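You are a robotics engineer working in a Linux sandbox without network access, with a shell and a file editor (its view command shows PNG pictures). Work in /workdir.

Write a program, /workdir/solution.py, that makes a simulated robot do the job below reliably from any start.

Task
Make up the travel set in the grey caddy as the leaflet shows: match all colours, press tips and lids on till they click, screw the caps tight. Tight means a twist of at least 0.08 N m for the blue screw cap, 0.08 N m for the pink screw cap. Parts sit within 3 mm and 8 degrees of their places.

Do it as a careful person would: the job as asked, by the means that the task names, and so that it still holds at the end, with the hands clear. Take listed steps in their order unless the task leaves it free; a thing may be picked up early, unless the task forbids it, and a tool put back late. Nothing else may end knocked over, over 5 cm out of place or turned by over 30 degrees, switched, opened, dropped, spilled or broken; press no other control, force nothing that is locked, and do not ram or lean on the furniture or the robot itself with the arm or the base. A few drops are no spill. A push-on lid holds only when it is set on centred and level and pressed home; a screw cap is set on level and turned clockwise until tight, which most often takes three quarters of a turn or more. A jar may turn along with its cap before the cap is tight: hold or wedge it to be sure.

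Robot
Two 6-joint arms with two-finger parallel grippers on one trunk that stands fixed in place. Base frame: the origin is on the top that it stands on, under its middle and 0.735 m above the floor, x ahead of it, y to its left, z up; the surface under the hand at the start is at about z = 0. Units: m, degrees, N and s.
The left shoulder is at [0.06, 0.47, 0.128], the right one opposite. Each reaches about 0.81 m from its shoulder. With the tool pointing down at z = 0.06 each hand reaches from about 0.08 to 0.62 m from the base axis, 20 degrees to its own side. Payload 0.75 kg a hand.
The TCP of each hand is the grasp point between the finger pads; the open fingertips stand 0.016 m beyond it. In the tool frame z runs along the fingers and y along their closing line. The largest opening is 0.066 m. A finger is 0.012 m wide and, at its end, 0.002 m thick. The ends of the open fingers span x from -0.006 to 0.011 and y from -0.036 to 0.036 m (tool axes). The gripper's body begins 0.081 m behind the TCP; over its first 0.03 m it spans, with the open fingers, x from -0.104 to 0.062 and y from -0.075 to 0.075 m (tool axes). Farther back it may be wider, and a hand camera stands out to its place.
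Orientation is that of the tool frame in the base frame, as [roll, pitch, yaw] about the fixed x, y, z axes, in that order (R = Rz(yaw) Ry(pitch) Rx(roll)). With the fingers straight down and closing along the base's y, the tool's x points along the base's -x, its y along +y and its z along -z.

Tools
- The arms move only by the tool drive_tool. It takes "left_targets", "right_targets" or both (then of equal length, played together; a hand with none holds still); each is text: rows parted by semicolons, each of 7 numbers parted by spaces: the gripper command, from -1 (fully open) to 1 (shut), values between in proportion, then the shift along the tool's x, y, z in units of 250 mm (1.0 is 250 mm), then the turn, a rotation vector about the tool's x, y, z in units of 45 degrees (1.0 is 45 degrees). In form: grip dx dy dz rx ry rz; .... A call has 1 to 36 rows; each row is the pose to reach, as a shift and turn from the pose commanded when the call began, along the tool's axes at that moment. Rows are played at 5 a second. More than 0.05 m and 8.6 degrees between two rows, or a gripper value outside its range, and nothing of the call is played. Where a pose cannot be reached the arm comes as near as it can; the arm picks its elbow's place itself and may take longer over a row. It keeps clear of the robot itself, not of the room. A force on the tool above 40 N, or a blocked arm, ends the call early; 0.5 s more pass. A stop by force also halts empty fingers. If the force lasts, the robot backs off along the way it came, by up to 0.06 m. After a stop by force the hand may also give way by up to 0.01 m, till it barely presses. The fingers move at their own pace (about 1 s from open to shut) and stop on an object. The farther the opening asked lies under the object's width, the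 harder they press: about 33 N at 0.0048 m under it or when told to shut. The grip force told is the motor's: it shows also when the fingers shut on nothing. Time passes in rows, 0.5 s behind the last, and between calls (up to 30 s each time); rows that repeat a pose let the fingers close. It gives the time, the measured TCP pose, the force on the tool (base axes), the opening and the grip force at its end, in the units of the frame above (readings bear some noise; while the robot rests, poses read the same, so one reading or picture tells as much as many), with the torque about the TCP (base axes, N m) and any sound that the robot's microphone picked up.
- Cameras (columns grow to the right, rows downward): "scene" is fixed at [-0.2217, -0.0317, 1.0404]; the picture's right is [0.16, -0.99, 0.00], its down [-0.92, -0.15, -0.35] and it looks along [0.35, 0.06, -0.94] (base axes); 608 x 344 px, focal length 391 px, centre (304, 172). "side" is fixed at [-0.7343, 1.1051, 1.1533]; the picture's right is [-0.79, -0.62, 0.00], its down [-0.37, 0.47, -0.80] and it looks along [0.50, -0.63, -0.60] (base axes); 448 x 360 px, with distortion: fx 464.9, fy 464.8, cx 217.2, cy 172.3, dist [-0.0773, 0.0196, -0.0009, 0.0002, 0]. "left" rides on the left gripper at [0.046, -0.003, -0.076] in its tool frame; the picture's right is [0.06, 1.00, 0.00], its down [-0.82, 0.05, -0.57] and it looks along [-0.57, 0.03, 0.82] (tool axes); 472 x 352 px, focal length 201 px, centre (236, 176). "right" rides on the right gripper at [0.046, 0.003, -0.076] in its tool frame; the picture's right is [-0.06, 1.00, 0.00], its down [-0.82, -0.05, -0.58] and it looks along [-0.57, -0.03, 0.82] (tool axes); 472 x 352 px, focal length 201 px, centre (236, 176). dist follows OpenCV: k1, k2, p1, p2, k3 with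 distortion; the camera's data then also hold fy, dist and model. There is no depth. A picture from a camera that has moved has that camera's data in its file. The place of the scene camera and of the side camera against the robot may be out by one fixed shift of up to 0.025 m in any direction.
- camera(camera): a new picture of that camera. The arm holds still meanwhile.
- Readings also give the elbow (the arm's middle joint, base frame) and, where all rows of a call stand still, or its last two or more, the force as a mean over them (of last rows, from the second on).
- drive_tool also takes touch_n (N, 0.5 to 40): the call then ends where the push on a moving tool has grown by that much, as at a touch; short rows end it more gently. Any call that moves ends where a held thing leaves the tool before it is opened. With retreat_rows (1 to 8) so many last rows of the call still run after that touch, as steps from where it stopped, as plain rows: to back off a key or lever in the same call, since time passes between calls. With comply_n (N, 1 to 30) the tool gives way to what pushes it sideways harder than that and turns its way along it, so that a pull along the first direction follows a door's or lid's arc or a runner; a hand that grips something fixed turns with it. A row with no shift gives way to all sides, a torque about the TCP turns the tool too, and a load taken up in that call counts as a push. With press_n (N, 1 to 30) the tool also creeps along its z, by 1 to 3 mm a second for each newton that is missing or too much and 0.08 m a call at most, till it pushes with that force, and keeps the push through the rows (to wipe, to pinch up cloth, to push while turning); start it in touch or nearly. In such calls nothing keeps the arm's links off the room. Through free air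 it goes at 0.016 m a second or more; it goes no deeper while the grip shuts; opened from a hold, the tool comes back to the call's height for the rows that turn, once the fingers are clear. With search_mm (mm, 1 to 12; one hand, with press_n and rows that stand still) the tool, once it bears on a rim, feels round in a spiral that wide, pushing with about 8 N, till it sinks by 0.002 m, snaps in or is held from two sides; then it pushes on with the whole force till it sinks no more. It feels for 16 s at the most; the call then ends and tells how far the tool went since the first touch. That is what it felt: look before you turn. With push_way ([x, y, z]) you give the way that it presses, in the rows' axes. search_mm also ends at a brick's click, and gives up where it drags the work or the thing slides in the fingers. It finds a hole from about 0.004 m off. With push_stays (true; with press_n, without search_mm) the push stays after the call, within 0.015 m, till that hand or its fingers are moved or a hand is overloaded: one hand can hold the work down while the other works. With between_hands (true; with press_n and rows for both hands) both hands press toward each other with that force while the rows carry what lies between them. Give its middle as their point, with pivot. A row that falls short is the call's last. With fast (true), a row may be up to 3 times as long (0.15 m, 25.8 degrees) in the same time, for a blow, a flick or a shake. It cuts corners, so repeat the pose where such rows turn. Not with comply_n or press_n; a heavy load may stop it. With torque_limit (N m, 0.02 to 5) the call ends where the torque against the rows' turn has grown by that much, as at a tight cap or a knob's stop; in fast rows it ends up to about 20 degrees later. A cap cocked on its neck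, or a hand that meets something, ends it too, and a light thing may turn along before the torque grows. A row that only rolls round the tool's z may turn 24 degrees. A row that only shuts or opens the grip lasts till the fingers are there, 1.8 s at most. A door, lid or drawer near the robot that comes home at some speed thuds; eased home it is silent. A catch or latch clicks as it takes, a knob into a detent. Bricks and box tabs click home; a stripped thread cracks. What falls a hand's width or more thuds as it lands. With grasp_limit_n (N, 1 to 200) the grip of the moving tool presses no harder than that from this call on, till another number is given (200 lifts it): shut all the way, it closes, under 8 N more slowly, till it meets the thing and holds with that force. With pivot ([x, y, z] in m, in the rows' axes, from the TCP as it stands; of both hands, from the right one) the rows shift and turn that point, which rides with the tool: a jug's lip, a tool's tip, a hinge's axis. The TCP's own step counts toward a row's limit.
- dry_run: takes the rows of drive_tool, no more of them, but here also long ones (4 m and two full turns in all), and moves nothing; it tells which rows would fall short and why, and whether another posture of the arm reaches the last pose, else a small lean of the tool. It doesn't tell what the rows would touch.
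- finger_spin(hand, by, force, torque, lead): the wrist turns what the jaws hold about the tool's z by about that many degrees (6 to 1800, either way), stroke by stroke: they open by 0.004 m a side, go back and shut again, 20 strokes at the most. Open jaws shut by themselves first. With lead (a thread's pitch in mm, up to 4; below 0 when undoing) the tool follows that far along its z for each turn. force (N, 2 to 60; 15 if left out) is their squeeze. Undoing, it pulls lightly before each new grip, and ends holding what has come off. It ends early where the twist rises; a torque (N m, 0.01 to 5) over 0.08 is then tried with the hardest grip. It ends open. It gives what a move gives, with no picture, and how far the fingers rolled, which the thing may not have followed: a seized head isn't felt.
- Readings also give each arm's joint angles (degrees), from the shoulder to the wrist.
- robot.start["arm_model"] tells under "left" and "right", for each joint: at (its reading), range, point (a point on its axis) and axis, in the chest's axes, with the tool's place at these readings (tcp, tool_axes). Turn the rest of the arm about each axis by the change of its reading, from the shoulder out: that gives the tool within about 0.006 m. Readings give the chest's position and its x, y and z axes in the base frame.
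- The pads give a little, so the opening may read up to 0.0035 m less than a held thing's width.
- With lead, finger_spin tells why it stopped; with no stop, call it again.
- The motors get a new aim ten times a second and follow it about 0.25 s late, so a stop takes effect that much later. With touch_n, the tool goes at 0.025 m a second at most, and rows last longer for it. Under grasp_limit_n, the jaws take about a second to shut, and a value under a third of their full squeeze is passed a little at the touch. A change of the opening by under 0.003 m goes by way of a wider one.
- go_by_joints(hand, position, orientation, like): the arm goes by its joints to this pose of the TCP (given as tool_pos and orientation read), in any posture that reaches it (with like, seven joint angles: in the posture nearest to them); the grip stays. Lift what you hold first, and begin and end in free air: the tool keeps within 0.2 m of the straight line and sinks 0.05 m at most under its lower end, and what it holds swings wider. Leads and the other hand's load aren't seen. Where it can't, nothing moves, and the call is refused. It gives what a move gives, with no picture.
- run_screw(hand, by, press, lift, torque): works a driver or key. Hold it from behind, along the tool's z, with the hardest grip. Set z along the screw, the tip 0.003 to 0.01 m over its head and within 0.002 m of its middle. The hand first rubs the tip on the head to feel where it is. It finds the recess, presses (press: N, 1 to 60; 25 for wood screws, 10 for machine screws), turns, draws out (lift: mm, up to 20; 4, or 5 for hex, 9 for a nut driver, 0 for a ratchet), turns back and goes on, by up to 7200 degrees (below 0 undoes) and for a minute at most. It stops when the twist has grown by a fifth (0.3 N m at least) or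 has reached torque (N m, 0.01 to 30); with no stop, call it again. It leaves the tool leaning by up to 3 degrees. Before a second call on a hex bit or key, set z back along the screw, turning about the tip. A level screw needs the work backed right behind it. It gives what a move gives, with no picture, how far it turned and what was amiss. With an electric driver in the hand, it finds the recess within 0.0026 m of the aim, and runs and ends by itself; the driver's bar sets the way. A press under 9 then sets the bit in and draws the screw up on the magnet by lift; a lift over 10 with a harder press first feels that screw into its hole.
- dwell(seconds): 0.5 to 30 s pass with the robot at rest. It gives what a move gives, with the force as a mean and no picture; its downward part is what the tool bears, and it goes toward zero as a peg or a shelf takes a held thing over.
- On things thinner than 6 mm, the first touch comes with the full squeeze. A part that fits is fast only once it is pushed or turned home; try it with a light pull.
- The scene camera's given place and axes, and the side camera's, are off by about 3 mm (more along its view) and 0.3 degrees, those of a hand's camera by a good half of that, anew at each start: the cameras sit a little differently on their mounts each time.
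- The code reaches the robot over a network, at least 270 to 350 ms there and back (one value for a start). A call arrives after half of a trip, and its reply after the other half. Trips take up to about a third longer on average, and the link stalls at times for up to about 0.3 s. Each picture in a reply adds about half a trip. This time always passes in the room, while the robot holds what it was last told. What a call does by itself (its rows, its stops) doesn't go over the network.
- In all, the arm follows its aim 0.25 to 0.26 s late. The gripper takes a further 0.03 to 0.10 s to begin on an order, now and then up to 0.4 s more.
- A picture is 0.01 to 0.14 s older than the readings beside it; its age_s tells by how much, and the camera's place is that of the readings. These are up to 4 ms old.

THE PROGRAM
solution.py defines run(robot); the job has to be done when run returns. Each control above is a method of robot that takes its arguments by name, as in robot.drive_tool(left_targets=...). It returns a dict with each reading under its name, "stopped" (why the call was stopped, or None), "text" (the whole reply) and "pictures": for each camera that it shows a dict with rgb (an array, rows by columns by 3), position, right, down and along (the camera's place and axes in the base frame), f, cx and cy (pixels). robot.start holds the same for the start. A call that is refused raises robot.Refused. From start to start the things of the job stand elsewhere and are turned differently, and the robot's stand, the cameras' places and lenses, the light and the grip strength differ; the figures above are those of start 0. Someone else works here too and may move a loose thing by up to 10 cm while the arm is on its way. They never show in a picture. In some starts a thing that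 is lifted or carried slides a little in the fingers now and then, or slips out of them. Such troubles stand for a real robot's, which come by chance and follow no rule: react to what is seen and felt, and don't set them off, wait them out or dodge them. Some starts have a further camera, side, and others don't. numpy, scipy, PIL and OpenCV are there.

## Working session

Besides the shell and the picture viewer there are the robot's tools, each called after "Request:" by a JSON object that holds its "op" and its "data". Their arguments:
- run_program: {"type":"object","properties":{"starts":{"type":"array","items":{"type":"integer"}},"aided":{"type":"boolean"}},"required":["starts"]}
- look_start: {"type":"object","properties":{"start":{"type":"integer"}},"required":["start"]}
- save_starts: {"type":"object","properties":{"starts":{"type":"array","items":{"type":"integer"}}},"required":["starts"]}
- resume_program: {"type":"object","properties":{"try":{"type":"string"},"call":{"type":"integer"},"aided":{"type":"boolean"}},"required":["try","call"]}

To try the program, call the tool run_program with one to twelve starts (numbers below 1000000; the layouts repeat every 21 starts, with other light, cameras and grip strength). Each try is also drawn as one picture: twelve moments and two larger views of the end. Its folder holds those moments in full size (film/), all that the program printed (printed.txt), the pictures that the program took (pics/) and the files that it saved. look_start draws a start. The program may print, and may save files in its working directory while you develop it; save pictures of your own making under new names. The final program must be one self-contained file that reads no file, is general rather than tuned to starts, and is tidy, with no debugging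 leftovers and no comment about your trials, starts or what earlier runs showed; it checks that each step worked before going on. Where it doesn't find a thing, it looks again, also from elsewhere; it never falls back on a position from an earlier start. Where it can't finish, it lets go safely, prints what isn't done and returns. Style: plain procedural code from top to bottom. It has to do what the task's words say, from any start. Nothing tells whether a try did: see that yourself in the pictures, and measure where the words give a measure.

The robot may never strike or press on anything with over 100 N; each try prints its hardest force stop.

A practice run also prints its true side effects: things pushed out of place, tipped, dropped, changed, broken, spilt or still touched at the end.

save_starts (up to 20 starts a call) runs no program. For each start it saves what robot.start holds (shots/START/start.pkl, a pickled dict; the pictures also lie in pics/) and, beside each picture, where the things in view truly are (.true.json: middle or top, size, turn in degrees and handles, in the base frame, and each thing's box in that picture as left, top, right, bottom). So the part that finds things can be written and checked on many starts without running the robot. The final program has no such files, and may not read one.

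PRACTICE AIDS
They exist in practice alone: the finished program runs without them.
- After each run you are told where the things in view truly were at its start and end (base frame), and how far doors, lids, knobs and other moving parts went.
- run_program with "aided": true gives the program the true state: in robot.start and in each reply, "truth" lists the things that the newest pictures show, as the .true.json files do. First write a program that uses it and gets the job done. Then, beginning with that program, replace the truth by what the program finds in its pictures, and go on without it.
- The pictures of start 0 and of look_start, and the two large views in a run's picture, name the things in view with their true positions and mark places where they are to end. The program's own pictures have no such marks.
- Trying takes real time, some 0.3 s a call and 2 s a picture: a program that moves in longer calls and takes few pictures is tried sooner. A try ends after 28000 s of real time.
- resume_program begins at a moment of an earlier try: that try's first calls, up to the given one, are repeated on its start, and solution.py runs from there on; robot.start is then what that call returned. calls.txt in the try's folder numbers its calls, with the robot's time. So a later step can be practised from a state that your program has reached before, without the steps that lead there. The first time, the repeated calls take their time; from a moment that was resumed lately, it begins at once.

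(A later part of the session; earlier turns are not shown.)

Request:
{"op": "run_program", "data": {"starts": [13,14,15,16,17,18,19,5,10,8], "aided": true}}

```text
start 13: the program ran to its end; ended at 1518 s after 922 calls; force stops 0; side effects: none; picture: runs/023_start13/film.png
truly, at the start (base frame, m): travel caddy middle [0.137, 0.0, 0.014], turned -85.0 degrees; blue dropper bottle middle [0.271, 0.225, 0.031], turned -177.0 degrees; pink dropper bottle middle [0.132, 0.367, 0.033], turned -63.0 degrees; flat lens case middle [0.072, -0.289, 0.017], turned 38.0 degrees; pocket mirror middle [0.214, -0.212, 0.037], turned -89.0 degrees; lens applicator middle [0.205, 0.225, 0.038], turned -90.0 degrees; blue dropper tip middle [0.007, 0.252, 0.006], turned -99.0 degrees; blue screw cap middle [0.055, 0.202, 0.024], turned 24.0 degrees; pink dropper tip middle [0.169, 0.192, 0.02], turned -87.0 degrees; pink screw cap middle [0.121, 0.141, 0.024], turned 36.0 degrees; white press lid middle [0.242, -0.055, 0.006], turned -93.0 degrees; green press lid middle [0.238, 0.066, 0.006], turned 164.0 degrees; travel set leaflet middle [0.374, 0.036, 0.133], turned -90.0 degrees; first travel set parts board middle [0.14, 0.225, 0.01], turned -90.0 degrees
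truly, at the end (base frame, m): travel caddy middle [0.137, 0.001, 0.014], turned -85.0 degrees; blue dropper bottle middle [0.223, 0.312, 0.024], turned 79.0 degrees; pink dropper bottle middle [0.435, 0.182, 0.016], turned -113.0 degrees; flat lens case middle [0.109, 0.027, 0.031], turned -85.0 degrees; pocket mirror middle [0.168, -0.049, 0.039], turned -84.0 degrees; lens applicator middle [0.119, -0.054, 0.038], turned -31.0 degrees; blue dropper tip middle [0.007, 0.252, 0.006], turned -99.0 degrees; blue screw cap middle [0.055, 0.202, 0.024], turned 24.0 degrees; pink dropper tip middle [0.169, 0.193, 0.02], turned -87.0 degrees; pink screw cap middle [0.121, 0.142, 0.024], turned 36.0 degrees; white press lid middle [0.108, 0.045, 0.037], turned 5.0 degrees; green press lid middle [0.111, 0.009, 0.037], turned -83.0 degrees; first travel set parts board middle [0.139, 0.226, 0.01], turned -90.0 degrees; second travel set parts board middle [0.147, -0.214, 0.011], turned -89.0 degrees; travel set leaflet middle [0.374, 0.036, 0.133], turned -90.0 degrees
blue bottle: the left arm was stopped: stopped in row 19 (left hand): the held thing left the tool; the commanded pose is now the measured one
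pink bottle: the left arm was stopped: stopped in row 8 (left hand): the held thing left the tool; the commanded pose is now the measured one
blue bottle: no hand can take the blue bottle
pink bottle: the left arm was stopped: out of reach
blue bottle: the left arm was stopped: out of reach
pink bottle: the left arm was stopped: out of reach
blue bottle: no hand can take the blue bottle
pink bottle: the left arm was stopped: stopped in row 14 (left hand): the held thing left the tool; the commanded pose is now the measured one
blue bottle: no hand can take the blue bottle
pink bottle: the pink bottle is not to be seen
blue bottle: no hand can take the blue bottle
pink bottle: the pink bottle is not to be seen
white lid: the white lid is not where it was
applicator: the left arm was stopped: stopped in row 8 (left hand): the held thing left the tool; the commanded pose is now the measured one
applicator: the applicator has slipped out
blue bottle: no hand can take the blue bottle
pink bottle: the pink bottle is not to be seen
blue bottle: no hand can take the blue bottle
pink bottle: the pink bottle is not to be seen
blue bottle: no hand can take the blue bottle
pink bottle: the pink bottle is not to be seen
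there is no free way for the right arm
Not done: blue bottle, pink bottle, blue tip, pink tip, blue cap, pink cap

start 14: the program ran to its end; ended at 940 s after 609 calls; force stops 0; side effects: none; picture: runs/023_start14/film.png
truly, at the start (base frame, m): travel caddy middle [0.167, -0.08, 0.014], turned 1.0 degrees; blue dropper bottle middle [0.205, 0.214, 0.041], turned -120.0 degrees; pink dropper bottle middle [0.076, 0.257, 0.041], turned 119.0 degrees; flat lens case middle [0.205, -0.318, 0.017], turned 87.0 degrees; pocket mirror middle [0.207, -0.24, 0.037], turned -91.0 degrees; lens applicator middle [0.205, 0.175, 0.038], turned -90.0 degrees; blue dropper tip middle [0.266, 0.251, 0.006], turned -35.0 degrees; blue screw cap middle [-0.055, 0.075, 0.016], turned -117.0 degrees; pink dropper tip middle [0.14, 0.301, 0.012], turned -13.0 degrees; pink screw cap middle [0.243, 0.041, 0.016], turned -165.0 degrees; white press lid middle [0.155, 0.044, 0.006], turned 161.0 degrees; green press lid middle [0.0, -0.116, 0.006], turned 158.0 degrees; travel set leaflet middle [0.386, -0.005, 0.133], turned -86.0 degrees; first travel set parts board middle [0.14, 0.175, 0.01], turned -90.0 degrees; second travel set parts board middle [0.141, -0.239, 0.011], turned -91.0 degrees
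truly, at the end (base frame, m): travel caddy middle [0.168, -0.078, 0.014], turned -1.0 degrees; blue dropper bottle middle [0.112, -0.053, 0.041], turned 177.0 degrees; pink dropper bottle middle [0.166, -0.054, 0.041], turned -3.0 degrees; flat lens case middle [0.139, -0.103, 0.031], turned -1.0 degrees; pocket mirror middle [0.219, -0.053, 0.039], turned 0.0 degrees; lens applicator middle [0.22, -0.102, 0.038], turned 2.0 degrees; blue dropper tip middle [0.112, -0.053, 0.079], turned 45.0 degrees; blue screw cap middle [0.112, -0.053, 0.079], turned 109.0 degrees; pink dropper tip middle [0.166, -0.054, 0.079], turned 124.0 degrees; pink screw cap middle [0.166, -0.054, 0.079], turned 128.0 degrees; white press lid middle [0.121, -0.103, 0.037], turned 7.0 degrees; green press lid middle [0.157, -0.103, 0.037], turned -21.0 degrees; second travel set parts board middle [0.142, -0.239, 0.011], turned -91.0 degrees; first travel set parts board middle [0.139, 0.176, 0.01], turned -90.0 degrees; travel set leaflet middle [0.386, -0.005, 0.133], turned -86.0 degrees
blue tip: the fingers have missed the blue tip
case: the case has slipped out
The travel set is made up.

start 15: the program ran to its end; ended at 787 s after 518 calls; force stops 0; side effects: none; picture: runs/023_start15/film.png
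truly, at the start (base frame, m): travel caddy middle [0.141, -0.028, 0.014], turned -92.0 degrees; blue dropper bottle middle [0.043, 0.132, 0.041], turned 13.0 degrees; pink dropper bottle middle [0.231, 0.349, 0.033], turned -112.0 degrees; flat lens case middle [0.018, -0.265, 0.009], turned -88.0 degrees; pocket mirror middle [0.206, -0.245, 0.037], turned -90.0 degrees; lens applicator middle [0.205, 0.175, 0.038], turned -90.0 degrees; blue dropper tip middle [0.086, 0.321, 0.012], turned 39.0 degrees; blue screw cap middle [0.136, 0.321, 0.016], turned 99.0 degrees; pink dropper tip middle [0.266, 0.283, 0.006], turned 118.0 degrees; pink screw cap middle [0.263, 0.237, 0.011], turned 92.0 degrees; white press lid middle [0.009, -0.131, 0.006], turned -42.0 degrees; green press lid middle [0.139, -0.313, 0.014], turned -105.0 degrees; travel set leaflet middle [0.367, -0.04, 0.133], turned -92.0 degrees; first travel set parts board middle [0.14, 0.175, 0.01], turned -90.0 degrees; second travel set parts board middle [0.14, -0.245, 0.011], turned -90.0 degrees
truly, at the end (base frame, m): travel caddy middle [0.145, -0.021, 0.014], turned -93.0 degrees; blue dropper bottle middle [0.171, 0.034, 0.041], turned 87.0 degrees; pink dropper bottle middle [0.169, -0.02, 0.041], turned 175.0 degrees; flat lens case middle [0.12, 0.009, 0.031], turned -93.0 degrees; pocket mirror middle [0.168, -0.075, 0.039], turned -92.0 degrees; lens applicator middle [0.118, -0.072, 0.038], turned 22.0 degrees; blue dropper tip middle [0.171, 0.034, 0.079], turned -15.0 degrees; blue screw cap middle [0.171, 0.034, 0.079], turned -122.0 degrees; pink screw cap middle [0.169, -0.02, 0.079], turned -6.0 degrees; white press lid middle [0.12, 0.027, 0.037], turned -12.0 degrees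; green press lid middle [0.119, -0.009, 0.037], turned -29.0 degrees; second travel set parts board middle [0.14, -0.245, 0.011], turned -90.0 degrees; first travel set parts board middle [0.139, 0.176, 0.01], turned -90.0 degrees; travel set leaflet middle [0.367, -0.04, 0.133], turned -92.0 degrees
The travel set is made up.

start 16: the program ran to its end; ended at 770 s after 510 calls; force stops 0; side effects: none; picture: runs/023_start16/film.png
truly, at the start (base frame, m): travel caddy middle [0.158, -0.056, 0.014], turned -89.0 degrees; blue dropper bottle middle [0.179, 0.135, 0.041], turned 178.0 degrees; pink dropper bottle middle [0.223, 0.059, 0.033], turned 175.0 degrees; flat lens case middle [0.02, -0.262, 0.014], turned -50.0 degrees; pocket mirror middle [0.206, -0.245, 0.037], turned -90.0 degrees; lens applicator middle [0.205, 0.175, 0.038], turned -90.0 degrees; blue screw cap middle [0.125, 0.311, 0.016], turned 107.0 degrees; pink dropper tip middle [0.218, 0.23, 0.02], turned -139.0 degrees; pink screw cap middle [0.067, 0.197, 0.024], turned -40.0 degrees; white press lid middle [0.101, -0.266, 0.014], turned -52.0 degrees; green press lid middle [0.196, -0.339, 0.011], turned -132.0 degrees; travel set leaflet middle [0.371, -0.01, 0.133], turned -90.0 degrees; first travel set parts board middle [0.14, 0.175, 0.01], turned -90.0 degrees; second travel set parts board middle [0.14, -0.245, 0.011], turned -90.0 degrees
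truly, at the end (base frame, m): travel caddy middle [0.157, -0.047, 0.014], turned -92.0 degrees; blue dropper bottle middle [0.183, 0.007, 0.041], turned -2.0 degrees; pink dropper bottle middle [0.181, -0.047, 0.041], turned -94.0 degrees; flat lens case middle [0.133, -0.018, 0.031], turned -92.0 degrees; pocket mirror middle [0.181, -0.101, 0.039], turned -92.0 degrees; lens applicator middle [0.131, -0.099, 0.038], turned 47.0 degrees; blue screw cap middle [0.183, 0.007, 0.079], turned 14.0 degrees; pink screw cap middle [0.181, -0.047, 0.079], turned 105.0 degrees; white press lid middle [0.133, 0.0, 0.037], turned 84.0 degrees; green press lid middle [0.132, -0.036, 0.037], turned 64.0 degrees; second travel set parts board middle [0.14, -0.245, 0.011], turned -90.0 degrees; first travel set parts board middle [0.139, 0.177, 0.01], turned -89.0 degrees; travel set leaflet middle [0.371, -0.01, 0.133], turned -90.0 degrees
The travel set is made up.

start 17: the program ran to its end; ended at 1105 s after 757 calls; force stops 2, the hardest at 60 N; side effects: none; picture: runs/023_start17/film.png
truly, at the start (base frame, m): travel caddy middle [0.151, -0.042, 0.014], turned -90.0 degrees; blue dropper bottle middle [-0.009, 0.279, 0.013], turned -75.0 degrees; pink dropper bottle middle [0.226, 0.389, 0.033], turned 116.0 degrees; flat lens case middle [0.021, -0.156, 0.013], turned 122.0 degrees; pocket mirror middle [0.206, -0.245, 0.037], turned -90.0 degrees; lens applicator middle [0.205, 0.175, 0.038], turned -90.0 degrees; blue dropper tip middle [0.18, 0.059, 0.006], turned 117.0 degrees; blue screw cap middle [0.031, 0.317, 0.016], turned 159.0 degrees; pink dropper tip middle [0.142, 0.32, 0.012], turned -63.0 degrees; pink screw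 cap middle [0.002, 0.166, 0.016], turned -119.0 degrees; white press lid middle [0.094, -0.338, 0.011], turned -166.0 degrees; green press lid middle [0.204, -0.303, 0.014], turned -62.0 degrees; travel set leaflet middle [0.387, 0.016, 0.133], turned -89.0 degrees; first travel set parts board middle [0.14, 0.175, 0.01], turned -90.0 degrees; second travel set parts board middle [0.14, -0.245, 0.011], turned -90.0 degrees
truly, at the end (base frame, m): travel caddy middle [0.149, -0.026, 0.014], turned -93.0 degrees; blue dropper bottle middle [0.177, 0.029, 0.041], turned -94.0 degrees; pink dropper bottle middle [0.173, -0.026, 0.041], turned -6.0 degrees; flat lens case middle [0.124, 0.004, 0.031], turned -93.0 degrees; pocket mirror middle [0.172, -0.08, 0.039], turned -93.0 degrees; lens applicator middle [0.122, -0.077, 0.038], turned 107.0 degrees; blue dropper tip middle [0.177, 0.029, 0.079], turned -137.0 degrees; blue screw cap middle [0.177, 0.029, 0.079], turned 119.0 degrees; pink dropper tip middle [0.173, -0.026, 0.079], turned 145.0 degrees; pink screw cap middle [0.173, -0.026, 0.079], turned -139.0 degrees; white press lid middle [0.125, 0.022, 0.037], turned -24.0 degrees; green press lid middle [0.123, -0.014, 0.037], turned 63.0 degrees; second travel set parts board middle [0.14, -0.244, 0.011], turned -90.0 degrees; first travel set parts board middle [0.139, 0.175, 0.01], turned -90.0 degrees; travel set leaflet middle [0.387, 0.016, 0.133], turned -89.0 degrees
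case: the right arm was stopped: stopped in row 12 (right hand): the held thing left the tool; the commanded pose is now the measured one
white lid: the white lid does not go in
white lid: the right arm cannot reach there
The travel set is made up.

start 18: the program ran to its end; ended at 852 s after 565 calls; force stops 0; side effects: none; picture: runs/023_start18/film.png
truly, at the start (base frame, m): travel caddy middle [0.136, -0.046, 0.014], turned -88.0 degrees; blue dropper bottle middle [-0.041, 0.072, 0.033], turned -75.0 degrees; pink dropper bottle middle [0.055, 0.231, 0.041], turned -55.0 degrees; flat lens case middle [0.018, -0.202, 0.009], turned 103.0 degrees; pocket mirror middle [0.21, -0.253, 0.037], turned -91.0 degrees; lens applicator middle [0.205, 0.175, 0.038], turned -90.0 degrees; blue dropper tip middle [0.22, -0.039, 0.012], turned -156.0 degrees; blue screw cap middle [-0.047, 0.207, 0.016], turned -152.0 degrees; pink dropper tip middle [0.269, 0.1, 0.007], turned -66.0 degrees; pink screw cap middle [0.105, 0.23, 0.024], turned 169.0 degrees; white press lid middle [0.156, -0.269, 0.014], turned -106.0 degrees; green press lid middle [0.237, -0.115, 0.006], turned 86.0 degrees; travel set leaflet middle [0.382, -0.035, 0.133], turned -88.0 degrees; first travel set parts board middle [0.14, 0.175, 0.01], turned -90.0 degrees; second travel set parts board middle [0.144, -0.251, 0.011], turned -91.0 degrees
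truly, at the end (base frame, m): travel caddy middle [0.138, -0.043, 0.014], turned -90.0 degrees; blue dropper bottle middle [0.162, 0.012, 0.041], turned -179.0 degrees; pink dropper bottle middle [0.162, -0.041, 0.041], turned 90.0 degrees; flat lens case middle [0.112, -0.015, 0.031], turned -90.0 degrees; pocket mirror middle [0.164, -0.096, 0.039], turned -90.0 degrees; lens applicator middle [0.114, -0.095, 0.038], turned -2.0 degrees; blue dropper tip middle [0.162, 0.012, 0.079], turned -45.0 degrees; blue screw cap middle [0.162, 0.012, 0.079], turned -110.0 degrees; pink dropper tip middle [0.162, -0.041, 0.079], turned 40.0 degrees; pink screw cap middle [0.162, -0.041, 0.079], turned 162.0 degrees; white press lid middle [0.112, 0.003, 0.037], turned -78.0 degrees; green press lid middle [0.112, -0.033, 0.037], turned -4.0 degrees; second travel set parts board middle [0.144, -0.251, 0.011], turned -91.0 degrees; first travel set parts board middle [0.14, 0.175, 0.01], turned -90.0 degrees; travel set leaflet middle [0.382, -0.035, 0.133], turned -88.0 degrees
blue bottle: the blue bottle lies otherwise than it seemed
pink tip: the fingers have missed the pink tip
The travel set is made up.

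start 19: the program ran to its end; ended at 902 s after 576 calls; force stops 0; side effects: none; picture: runs/023_start19/film.png
truly, at the start (base frame, m): travel caddy middle [0.138, -0.053, 0.014], turned -91.0 degrees; blue dropper bottle middle [0.035, 0.131, 0.041], turned 77.0 degrees; pink dropper bottle middle [0.227, -0.099, 0.033], turned 150.0 degrees; flat lens case middle [0.048, -0.253, 0.019], turned 5.0 degrees; pocket mirror middle [0.206, -0.245, 0.037], turned -90.0 degrees; lens applicator middle [0.197, 0.167, 0.038], turned -93.0 degrees; blue dropper tip middle [-0.002, 0.244, 0.012], turned -144.0 degrees; blue screw cap middle [0.136, 0.297, 0.011], turned -1.0 degrees; pink dropper tip middle [0.116, 0.14, 0.02], turned -2.0 degrees; pink screw cap middle [0.133, 0.055, 0.011], turned -4.0 degrees; white press lid middle [0.038, -0.151, 0.01], turned -25.0 degrees; green press lid middle [0.16, -0.214, 0.014], turned -96.0 degrees; travel set leaflet middle [0.392, 0.029, 0.133], turned -86.0 degrees; first travel set parts board middle [0.132, 0.17, 0.01], turned -93.0 degrees; second travel set parts board middle [0.14, -0.245, 0.011], turned -90.0 degrees
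truly, at the end (base frame, m): travel caddy middle [0.139, -0.055, 0.014], turned -91.0 degrees; blue dropper bottle middle [0.164, 0.0, 0.041], turned -1.0 degrees; pink dropper bottle middle [0.163, -0.053, 0.041], turned -1.0 degrees; flat lens case middle [0.114, -0.025, 0.031], turned -90.0 degrees; pocket mirror middle [0.165, -0.108, 0.039], turned -91.0 degrees; lens applicator middle [0.114, -0.107, 0.038], turned -111.0 degrees; blue dropper tip middle [0.164, 0.0, 0.079], turned -30.0 degrees; blue screw cap middle [0.164, 0.0, 0.079], turned 161.0 degrees; pink dropper tip middle [0.163, -0.053, 0.079], turned -136.0 degrees; pink screw cap middle [0.163, -0.053, 0.079], turned 178.0 degrees; white press lid middle [0.114, -0.007, 0.037], turned -68.0 degrees; green press lid middle [0.113, -0.043, 0.037], turned -92.0 degrees; second travel set parts board middle [0.139, -0.245, 0.011], turned -90.0 degrees; first travel set parts board middle [0.131, 0.171, 0.01], turned -93.0 degrees; travel set leaflet middle [0.392, 0.029, 0.133], turned -86.0 degrees
The travel set is made up.

start 5: the program ran to its end; ended at 850 s after 541 calls; force stops 0; side effects: none; picture: runs/023_start5/film.png
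truly, at the start (base frame, m): travel caddy middle [0.15, -0.051, 0.014], turned -90.0 degrees; blue dropper bottle middle [-0.055, 0.095, 0.033], turned 166.0 degrees; pink dropper bottle middle [0.094, 0.333, 0.033], turned -19.0 degrees; flat lens case middle [0.165, -0.343, 0.015], turned -28.0 degrees; pocket mirror middle [0.215, -0.249, 0.037], turned -89.0 degrees; lens applicator middle [0.205, 0.175, 0.038], turned -90.0 degrees; blue dropper tip middle [0.235, 0.042, 0.006], turned 9.0 degrees; blue screw cap middle [0.184, 0.056, 0.011], turned -179.0 degrees; pink dropper tip middle [0.239, 0.145, 0.02], turned -19.0 degrees; pink screw cap middle [0.22, 0.238, 0.024], turned -142.0 degrees; white press lid middle [0.246, -0.025, 0.006], turned 162.0 degrees; green press lid middle [-0.052, -0.241, 0.006], turned -61.0 degrees; travel set leaflet middle [0.391, -0.017, 0.133], turned -93.0 degrees; first travel set parts board middle [0.14, 0.175, 0.01], turned -90.0 degrees; second travel set parts board middle [0.149, -0.249, 0.011], turned -89.0 degrees
truly, at the end (base frame, m): travel caddy middle [0.15, -0.046, 0.014], turned -89.0 degrees; blue dropper bottle middle [0.173, 0.011, 0.041], turned 89.0 degrees; pink dropper bottle middle [0.174, -0.043, 0.041], turned 89.0 degrees; flat lens case middle [0.124, -0.017, 0.031], turned -89.0 degrees; pocket mirror middle [0.177, -0.097, 0.039], turned -88.0 degrees; lens applicator middle [0.127, -0.098, 0.038], turned -116.0 degrees; blue dropper tip middle [0.173, 0.011, 0.079], turned -67.0 degrees; blue screw cap middle [0.173, 0.011, 0.079], turned -132.0 degrees; pink dropper tip middle [0.174, -0.043, 0.079], turned -71.0 degrees; pink screw cap middle [0.174, -0.043, 0.079], turned 88.0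 degrees; white press lid middle [0.124, 0.001, 0.037], turned 40.0 degrees; green press lid middle [0.124, -0.035, 0.037], turned 29.0 degrees; second travel set parts board middle [0.148, -0.25, 0.011], turned -89.0 degrees; first travel set parts board middle [0.14, 0.175, 0.01], turned -90.0 degrees; travel set leaflet middle [0.391, -0.017, 0.133], turned -93.0 degrees
The travel set is made up.

start 10: the program ran to its end; ended at 927 s after 604 calls; force stops 0; side effects: none; picture: runs/023_start10/film.png
truly, at the start (base frame, m): travel caddy middle [0.12, 0.022, 0.014], turned -84.0 degrees; blue dropper bottle middle [0.072, 0.167, 0.021], turned 164.0 degrees; pink dropper bottle middle [0.217, 0.033, 0.033], turned -74.0 degrees; flat lens case middle [0.077, -0.125, 0.019], turned 127.0 degrees; pocket mirror middle [0.206, -0.195, 0.037], turned -90.0 degrees; lens applicator middle [0.205, 0.225, 0.038], turned -90.0 degrees; blue dropper tip middle [0.003, 0.2, 0.012], turned 31.0 degrees; blue screw cap middle [0.268, 0.246, 0.011], turned 88.0 degrees; pink dropper tip middle [0.225, 0.343, 0.012], turned -47.0 degrees; pink screw cap middle [0.011, 0.243, 0.011], turned 82.0 degrees; white press lid middle [0.049, -0.331, 0.006], turned 42.0 degrees; green press lid middle [0.189, -0.278, 0.014], turned 76.0 degrees; first travel set parts board middle [0.14, 0.225, 0.01], turned -90.0 degrees; travel set leaflet middle [0.392, 0.043, 0.133], turned -92.0 degrees; second travel set parts board middle [0.14, -0.195, 0.011], turned -90.0 degrees
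truly, at the end (base frame, m): travel caddy middle [0.123, 0.025, 0.014], turned -84.0 degrees; blue dropper bottle middle [0.141, 0.084, 0.041], turned -84.0 degrees; pink dropper bottle middle [0.147, 0.03, 0.041], turned 4.0 degrees; flat lens case middle [0.095, 0.052, 0.031], turned -84.0 degrees; pocket mirror middle [0.156, -0.024, 0.039], turned -84.0 degrees; lens applicator middle [0.105, -0.028, 0.038], turned -68.0 degrees; blue dropper tip middle [0.141, 0.084, 0.079], turned -6.0 degrees; blue screw cap middle [0.141, 0.084, 0.079], turned -2.0 degrees; pink screw cap middle [0.147, 0.03, 0.079], turned -175.0 degrees; white press lid middle [0.093, 0.07, 0.037], turned -115.0 degrees; green press lid middle [0.096, 0.034, 0.037], turned -38.0 degrees; first travel set parts board middle [0.139, 0.226, 0.01], turned -89.0 degrees; second travel set parts board middle [0.14, -0.195, 0.011], turned -90.0 degrees; travel set leaflet middle [0.397, 0.035, 0.133], turned -93.0 degrees
blue tip: the blue tip is not where it was
The travel set is made up.

start 8: the program ran to its end; ended at 885 s after 591 calls; force stops 0; side effects: none; picture: runs/023_start8/film.png
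truly, at the start (base frame, m): travel caddy middle [0.165, -0.034, 0.014], turned 78.0 degrees; blue dropper bottle middle [0.042, 0.161, 0.041], turned -6.0 degrees; pink dropper bottle middle [0.094, 0.196, 0.041], turned -93.0 degrees; flat lens case middle [0.213, -0.174, 0.017], turned -19.0 degrees; pocket mirror middle [0.206, -0.245, 0.037], turned -90.0 degrees; lens applicator middle [0.205, 0.175, 0.038], turned -90.0 degrees; blue dropper tip middle [0.006, -0.121, 0.012], turned 175.0 degrees; blue screw cap middle [0.17, 0.307, 0.016], turned 141.0 degrees; pink dropper tip middle [0.189, 0.089, 0.02], turned -78.0 degrees; pink screw cap middle [0.189, 0.395, 0.016], turned -146.0 degrees; white press lid middle [-0.006, -0.192, 0.006], turned 25.0 degrees; green press lid middle [0.101, -0.305, 0.014], turned 57.0 degrees; travel set leaflet middle [0.383, 0.014, 0.133], turned -86.0 degrees; first travel set parts board middle [0.14, 0.175, 0.01], turned -90.0 degrees; second travel set parts board middle [0.14, -0.245, 0.011], turned -90.0 degrees
truly, at the end (base frame, m): travel caddy middle [0.165, -0.039, 0.014], turned 79.0 degrees; blue dropper bottle middle [0.131, -0.088, 0.041], turned -13.0 degrees; pink dropper bottle middle [0.141, -0.036, 0.041], turned -14.0 degrees; flat lens case middle [0.185, -0.072, 0.031], turned 79.0 degrees; pocket mirror middle [0.15, 0.017, 0.039], turned 79.0 degrees; lens applicator middle [0.198, 0.008, 0.038], turned -2.0 degrees; blue dropper tip middle [0.131, -0.088, 0.079], turned 80.0 degrees; blue screw cap middle [0.131, -0.088, 0.079], turned -23.0 degrees; pink dropper tip middle [0.141, -0.036, 0.079], turned -14.0 degrees; pink screw cap middle [0.141, -0.036, 0.079], turned -70.0 degrees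; white press lid middle [0.181, -0.09, 0.037], turned 145.0 degrees; green press lid middle [0.189, -0.054, 0.037], turned -155.0 degrees; second travel set parts board middle [0.14, -0.245, 0.011], turned -90.0 degrees; first travel set parts board middle [0.139, 0.176, 0.01], turned -90.0 degrees; travel set leaflet middle [0.383, 0.014, 0.133], turned -86.0 degrees
blue cap: the left arm was stopped: stopped in row 12 (left hand): the held thing left the tool; the commanded pose is now the measured one
pink cap: the left arm was stopped: stopped in row 4 (left hand): the held thing left the tool; the commanded pose is now the measured one
blue cap: the left arm cannot reach there
blue cap: the blue cap lies otherwise than it seemed
The travel set is made up.
```

```bash
cd /workdir && awk -F'[][ ]' '$2>=48 && $2<=215' runs/023_start13/dbg.txt | grep -v "trim\|caddy F\|host\|review\|  loose" | cut -c1-215 | head -90
```

```text
[48 68] misses [1.4 3.5 4.4 2.0 1.8 3.7 3.7 1.1 1.8 0.8 1.1 1.6]
[48 68] found blue bottle loose ([274.3 224.6 31.4] 47.39 0.88 0.72)
[48 68] found pink bottle loose ([135.0 367.6 34.5] 0.10 0.84 0.93)
[48 68] found blue cap loose ([57.5 202.1 24.0] 0.08 0.94 0.66)
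[48 68] found pink cap loose ([123.8 140.9 23.5] 0.20 0.81 0.83)
[48 68] found blue tip loose ([8.8 253.0 7.6] 104.05 0.68 0.71)
[48 68] found pink tip loose ([172.1 191.6 20.4] 0.06 0.75 0.80)
[48 68] found green lid loose ([241.0 65.4 6.1] 0.03 0.78 0.87)
[48 68] found case loose ([74.8 -290.6 17.4] 0.06 0.84 0.97)
[48 68] found white lid loose ([245.1 -56.3 5.3] 0.13 0.83 0.92)
[48 68] CHECKPOINT survey call 48
[48 68] ==  blue bottle loose
[48 68] PLAN blue bottle cost=4.37 hand=left slant=-0.84 spin=1.57 opening=0.04 release=0.04 turn=0.00 stop=[340.0 360.0 0.0 0.0] (0 34 4 26) from [274.3 224.6 31.4] 47.39
[57 105]   gripped 24.90
[57 105]   hold [1.5 0.0 -1.3 -0.0 0.3 0.0]
[58 105]   held blue bottle 0.82 97.12 [-0.3 0.0 -0.0 0.0 -0.1 0.4]
[60 112]    > drive_tool heard: thud | stopped in row 19 (left hand): the held thing left the tool; the commanded pose is now the measured one
[60 112] TROUBLE blue bottle the left arm was stopped: stopped in row 19 (left hand): the held thing left the tool; the commanded pose is now the measured one
[61 113] ==  pink bottle loose
[61 113] PLAN pink bottle cost=1.95 hand=left slant=-0.42 spin=4.71 opening=0.04 release=0.04 turn=-3.14 (0 38 7 26) from [135.0 367.6 34.5] 0.10
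[71 127]   gripped 24.80
[71 127]   hold [-0.3 -0.0 -0.9 0.0 -0.2 -0.0]
[72 127]   held pink bottle 0.62 64.50 [0.4 0.0 -0.0 0.0 0.2 0.2]
[74 132]    > drive_tool stopped in row 8 (left hand): the held thing left the tool; the commanded pose is now the measured one
[74 132] TROUBLE pink bottle the left arm was stopped: stopped in row 8 (left hand): the held thing left the tool; the commanded pose is now the measured one
[75 133] ==  blue bottle lost
[79 138]   hunt blue bottle [338.9 361.4 33.2] None
[82 142]   hunt blue bottle [338.9 361.4 33.2] ([223.0 312.2 21.6] 0.93 0.86 49.56 1)
[85 147]   hunt blue bottle [223.0 312.2 21.6] ([221.5 312.9 24.1] 0.49 0.71 60.96 2)
[88 151]   hunt blue bottle [223.0 312.2 21.6] ([226.2 310.3 24.6] 0.52 0.83 107.14 3)
[88 151]   TRUTH blue bottle loose in caddy [-302.3 112.8] (0.01 0.04) yaw 163.00 tilt 90
[88 151] ==  blue bottle loose
[88 151] PLAN blue bottle None None from [226.2 310.3 24.6] 90.23
[88 151] TROUBLE blue bottle no hand can take the blue bottle
[88 151] ==  pink bottle lost
[91 155]   in seat pink bottle 0.11 3.94 free 10.31 [3.1 2.1 1.1 6.0 -13.8 -1.8] [-0.1 -0.0 -1.2 0.2 -2.5 0.0]
[91 155]   hunt pink bottle [176.2 130.1 40.7] None
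[94 159]   in seat pink bottle 0.00 0.00 free 0.00 [-0.2 0.0 0.0 -0.1 -0.7 0.0] [-0.1 0.0 0.2 -0.2 -1.8 -0.0]
[94 159]   hunt pink bottle [176.2 130.1 40.7] ([178.7 349.2 14.5] 0.84 0.94 46.18 1)
[97 163]   hunt pink bottle [178.7 349.2 14.5] ([178.0 349.5 13.9] 0.84 0.96 109.06 2)
[97 163]   TRUTH pink bottle loose in caddy [-344.4 68.3] (0.00 0.03) yaw 27.00 tilt 90
[97 163] ==  pink bottle loose
[97 163] PLAN pink bottle cost=11.79 hand=left slant=-2.09 spin=1.57 opening=0.03 release=0.04 turn=1.57 stop=[334.7 398.8 13.0 90.0] (0 34 4 26) from [178.0 349.5 13.9] 89.95
[104 176]    > drive_tool left hand out of reach, approached as far as the arm can: row 1 (row 1: the arm would meet the robot's body; short by 0.005 m and 0.0 degrees)
[104 176] TROUBLE pink bottle the left arm was stopped: out of reach
[105 178] ==  blue bottle loose
[105 178] PLAN pink bottle cost=8.13 hand=left slant=2.09 spin=4.71 opening=0.03 release=0.04 turn=-4.71 stop=[334.7 398.8 13.0 90.0] (0 34 4 26) from [177.7 348.0 13.3] 89.89
[113 189]    > drive_tool left hand out of reach, approached as far as the arm can: row 2 (row 2: the arm would meet the robot's body; short by 0.009 m and 0.0 degrees)
[113 189] TROUBLE blue bottle the left arm was stopped: out of reach
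[114 191] ==  pink bottle loose
[114 191] PLAN pink bottle cost=13.28 hand=left slant=2.09 spin=4.71 opening=0.03 release=0.04 turn=-4.71 stop=[334.7 398.8 13.0 90.0] (0 34 4 26) from [178.0 348.5 13.0] 89.96
[122 203]    > drive_tool left hand out of reach, approached as far as the arm can: row 1 (row 1: the arm would meet the robot's body; short by 0.003 m and 0.0 degrees)
[122 203] TROUBLE pink bottle the left arm was stopped: out of reach
[123 204] ==  blue bottle loose
[123 204] PLAN blue bottle None None from [227.2 310.7 23.0] 91.15
[123 204] TROUBLE blue bottle no hand can take the blue bottle
[124 206] ==  pink bottle loose
[124 206] PLAN pink bottle cost=14.01 hand=left slant=-1.88 spin=1.57 opening=0.03 release=0.04 turn=1.57 stop=[334.7 398.8 13.0 90.0] (0 34 4 26) from [178.1 348.5 13.1] 89.98
[136 225]   gripped 24.80
[136 225]   hold [0.5 -0.0 -0.7 -0.0 0.1 0.0]
[137 225]   held pink bottle 0.89 75.96 [0.1 0.1 -0.0 -0.0 -0.0 -0.2]
[140 231]   held pink bottle 0.73 62.34 [-0.0 0.0 0.1 -0.0 0.1 0.2]
[143 236]   down [-0.9 -0.5 2.8 -0.1 0.3 -0.1] 0.00
[144 237]   down [-1.6 -0.5 -1.2 -0.1 0.3 -0.3] 0.60
[145 239]   down [-1.3 -0.1 -2.2 -0.0 0.4 -0.4] 3.30
[149 243]   TRUTH pink bottle loose in caddy [-400.2 255.9] (0.00 0.03) yaw 35.00 tilt 90
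[149 243] ==  pink bottle loose
[149 243] PLAN pink bottle cost=2.15 hand=left slant=0.84 spin=4.71 opening=0.04 release=0.04 turn=0.00 (0 38 7 26) from [359.0 420.3 10.5] 89.82
[158 257]   gripped 24.90
[158 257]   hold [0.3 -0.0 -0.7 -0.0 -0.1 -0.0]
[159 257]   held pink bottle 0.89 87.18 [0.3 0.0 0.1 -0.0 -0.0 0.1]
[161 264]    > drive_tool heard: thud, thud | stopped in row 14 (left hand): the held thing left the tool; the commanded pose is now the measured one
[161 264] TROUBLE pink bottle the left arm was stopped: stopped in row 14 (left hand): the held thing left the tool; the commanded pose is now the measured one
[162 265] ==  blue bottle loose
[162 265] PLAN blue bottle None None from [226.4 310.1 23.1] 91.34
[162 265] TROUBLE blue bottle no hand can take the blue bottle
[162 265] ==  pink bottle lost
[166 269]   hunt pink bottle [304.7 331.4 36.2] None
[169 275]   hunt pink bottle [304.7 331.4 36.2] None
[172 278]   hunt pink bottle [304.7 331.4 36.2] None
[175 283]   hunt pink bottle [360.0 255.0 0.0] None
[178 288]   hunt pink bottle [360.0 425.0 0.0] None
[181 294]   hunt pink bottle [180.0 255.0 0.0] None
[184 299]   hunt pink bottle [180.0 425.0 0.0] None
[187 306]   hunt pink bottle [360.0 85.0 0.0] None
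[190 310]   in seat pink bottle 0.11 9.00 free 9.00 [6.3 0.2 1.9 0.7 -11.6 -0.1] [-0.0 0.0 -0.1 -0.1 -0.8 0.0]
[190 310]   hunt pink bottle [180.0 85.0 0.0] None
[193 316]   hunt pink bottle [0.0 255.0 0.0] None
[196 320]   hunt pink bottle [0.0 425.0 0.0] None
[199 324]   hunt pink bottle [0.0 85.0 0.0] None
```

View /workdir/runs/023_start13/film.png

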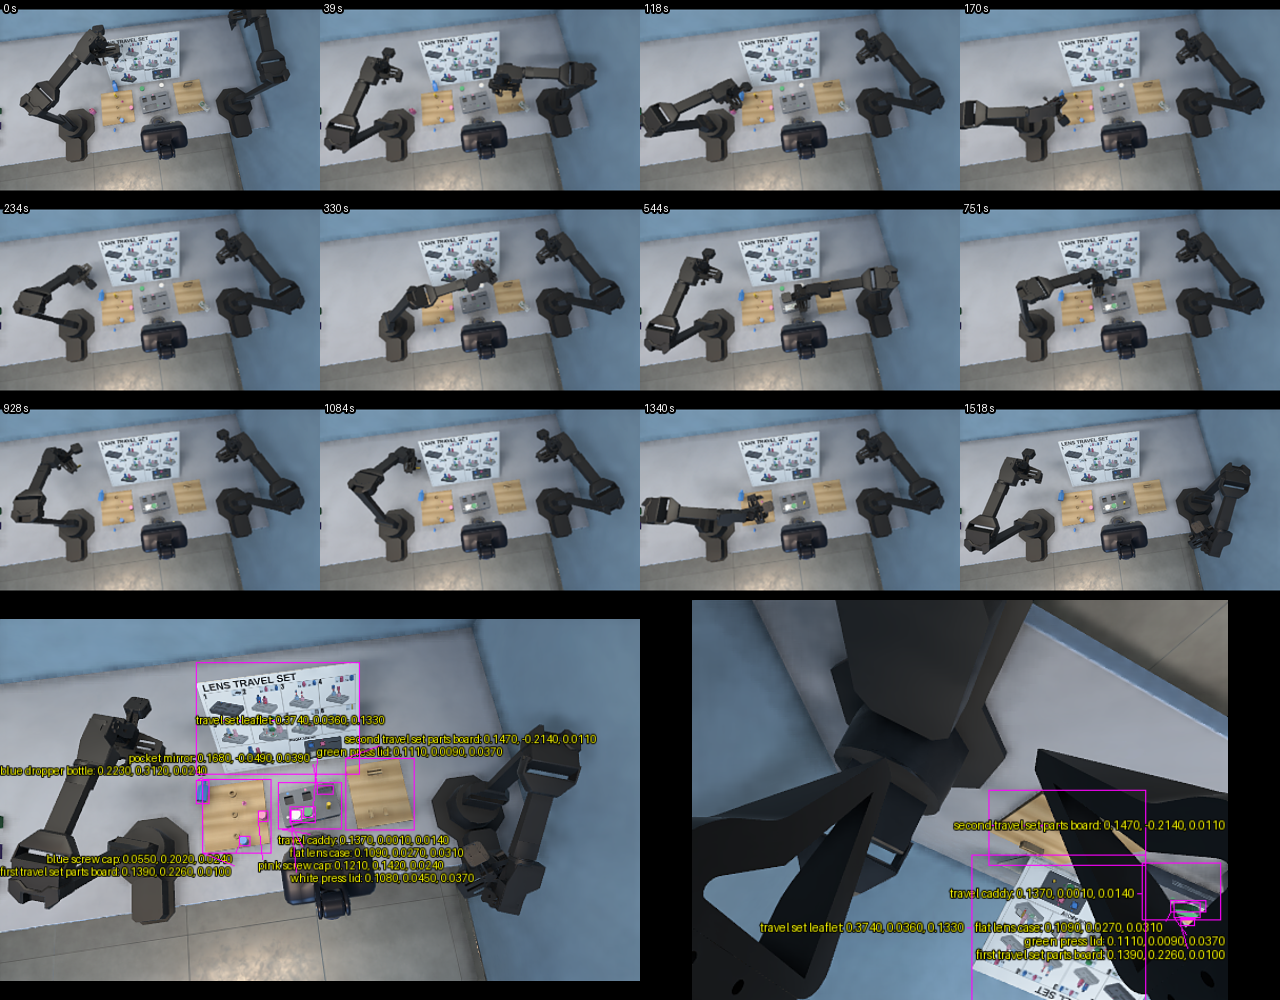

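```bash
cd /workdir && wc -l src/* && ls runs | tail -12 && cp -r src /tmp/src_bak7
```

```text
   161 src/1_geom.py
   193 src/2_shapes.py
   306 src/3_move.py
   208 src/4_see.py
   367 src/5_find.py
   183 src/6_plan.py
   681 src/7_handle.py
   159 src/9_run.py
  2258 total
022_start8
022_start9
023_start10
023_start13
023_start14
023_start15
023_start16
023_start17
023_start18
023_start19
023_start5
023_start8
```

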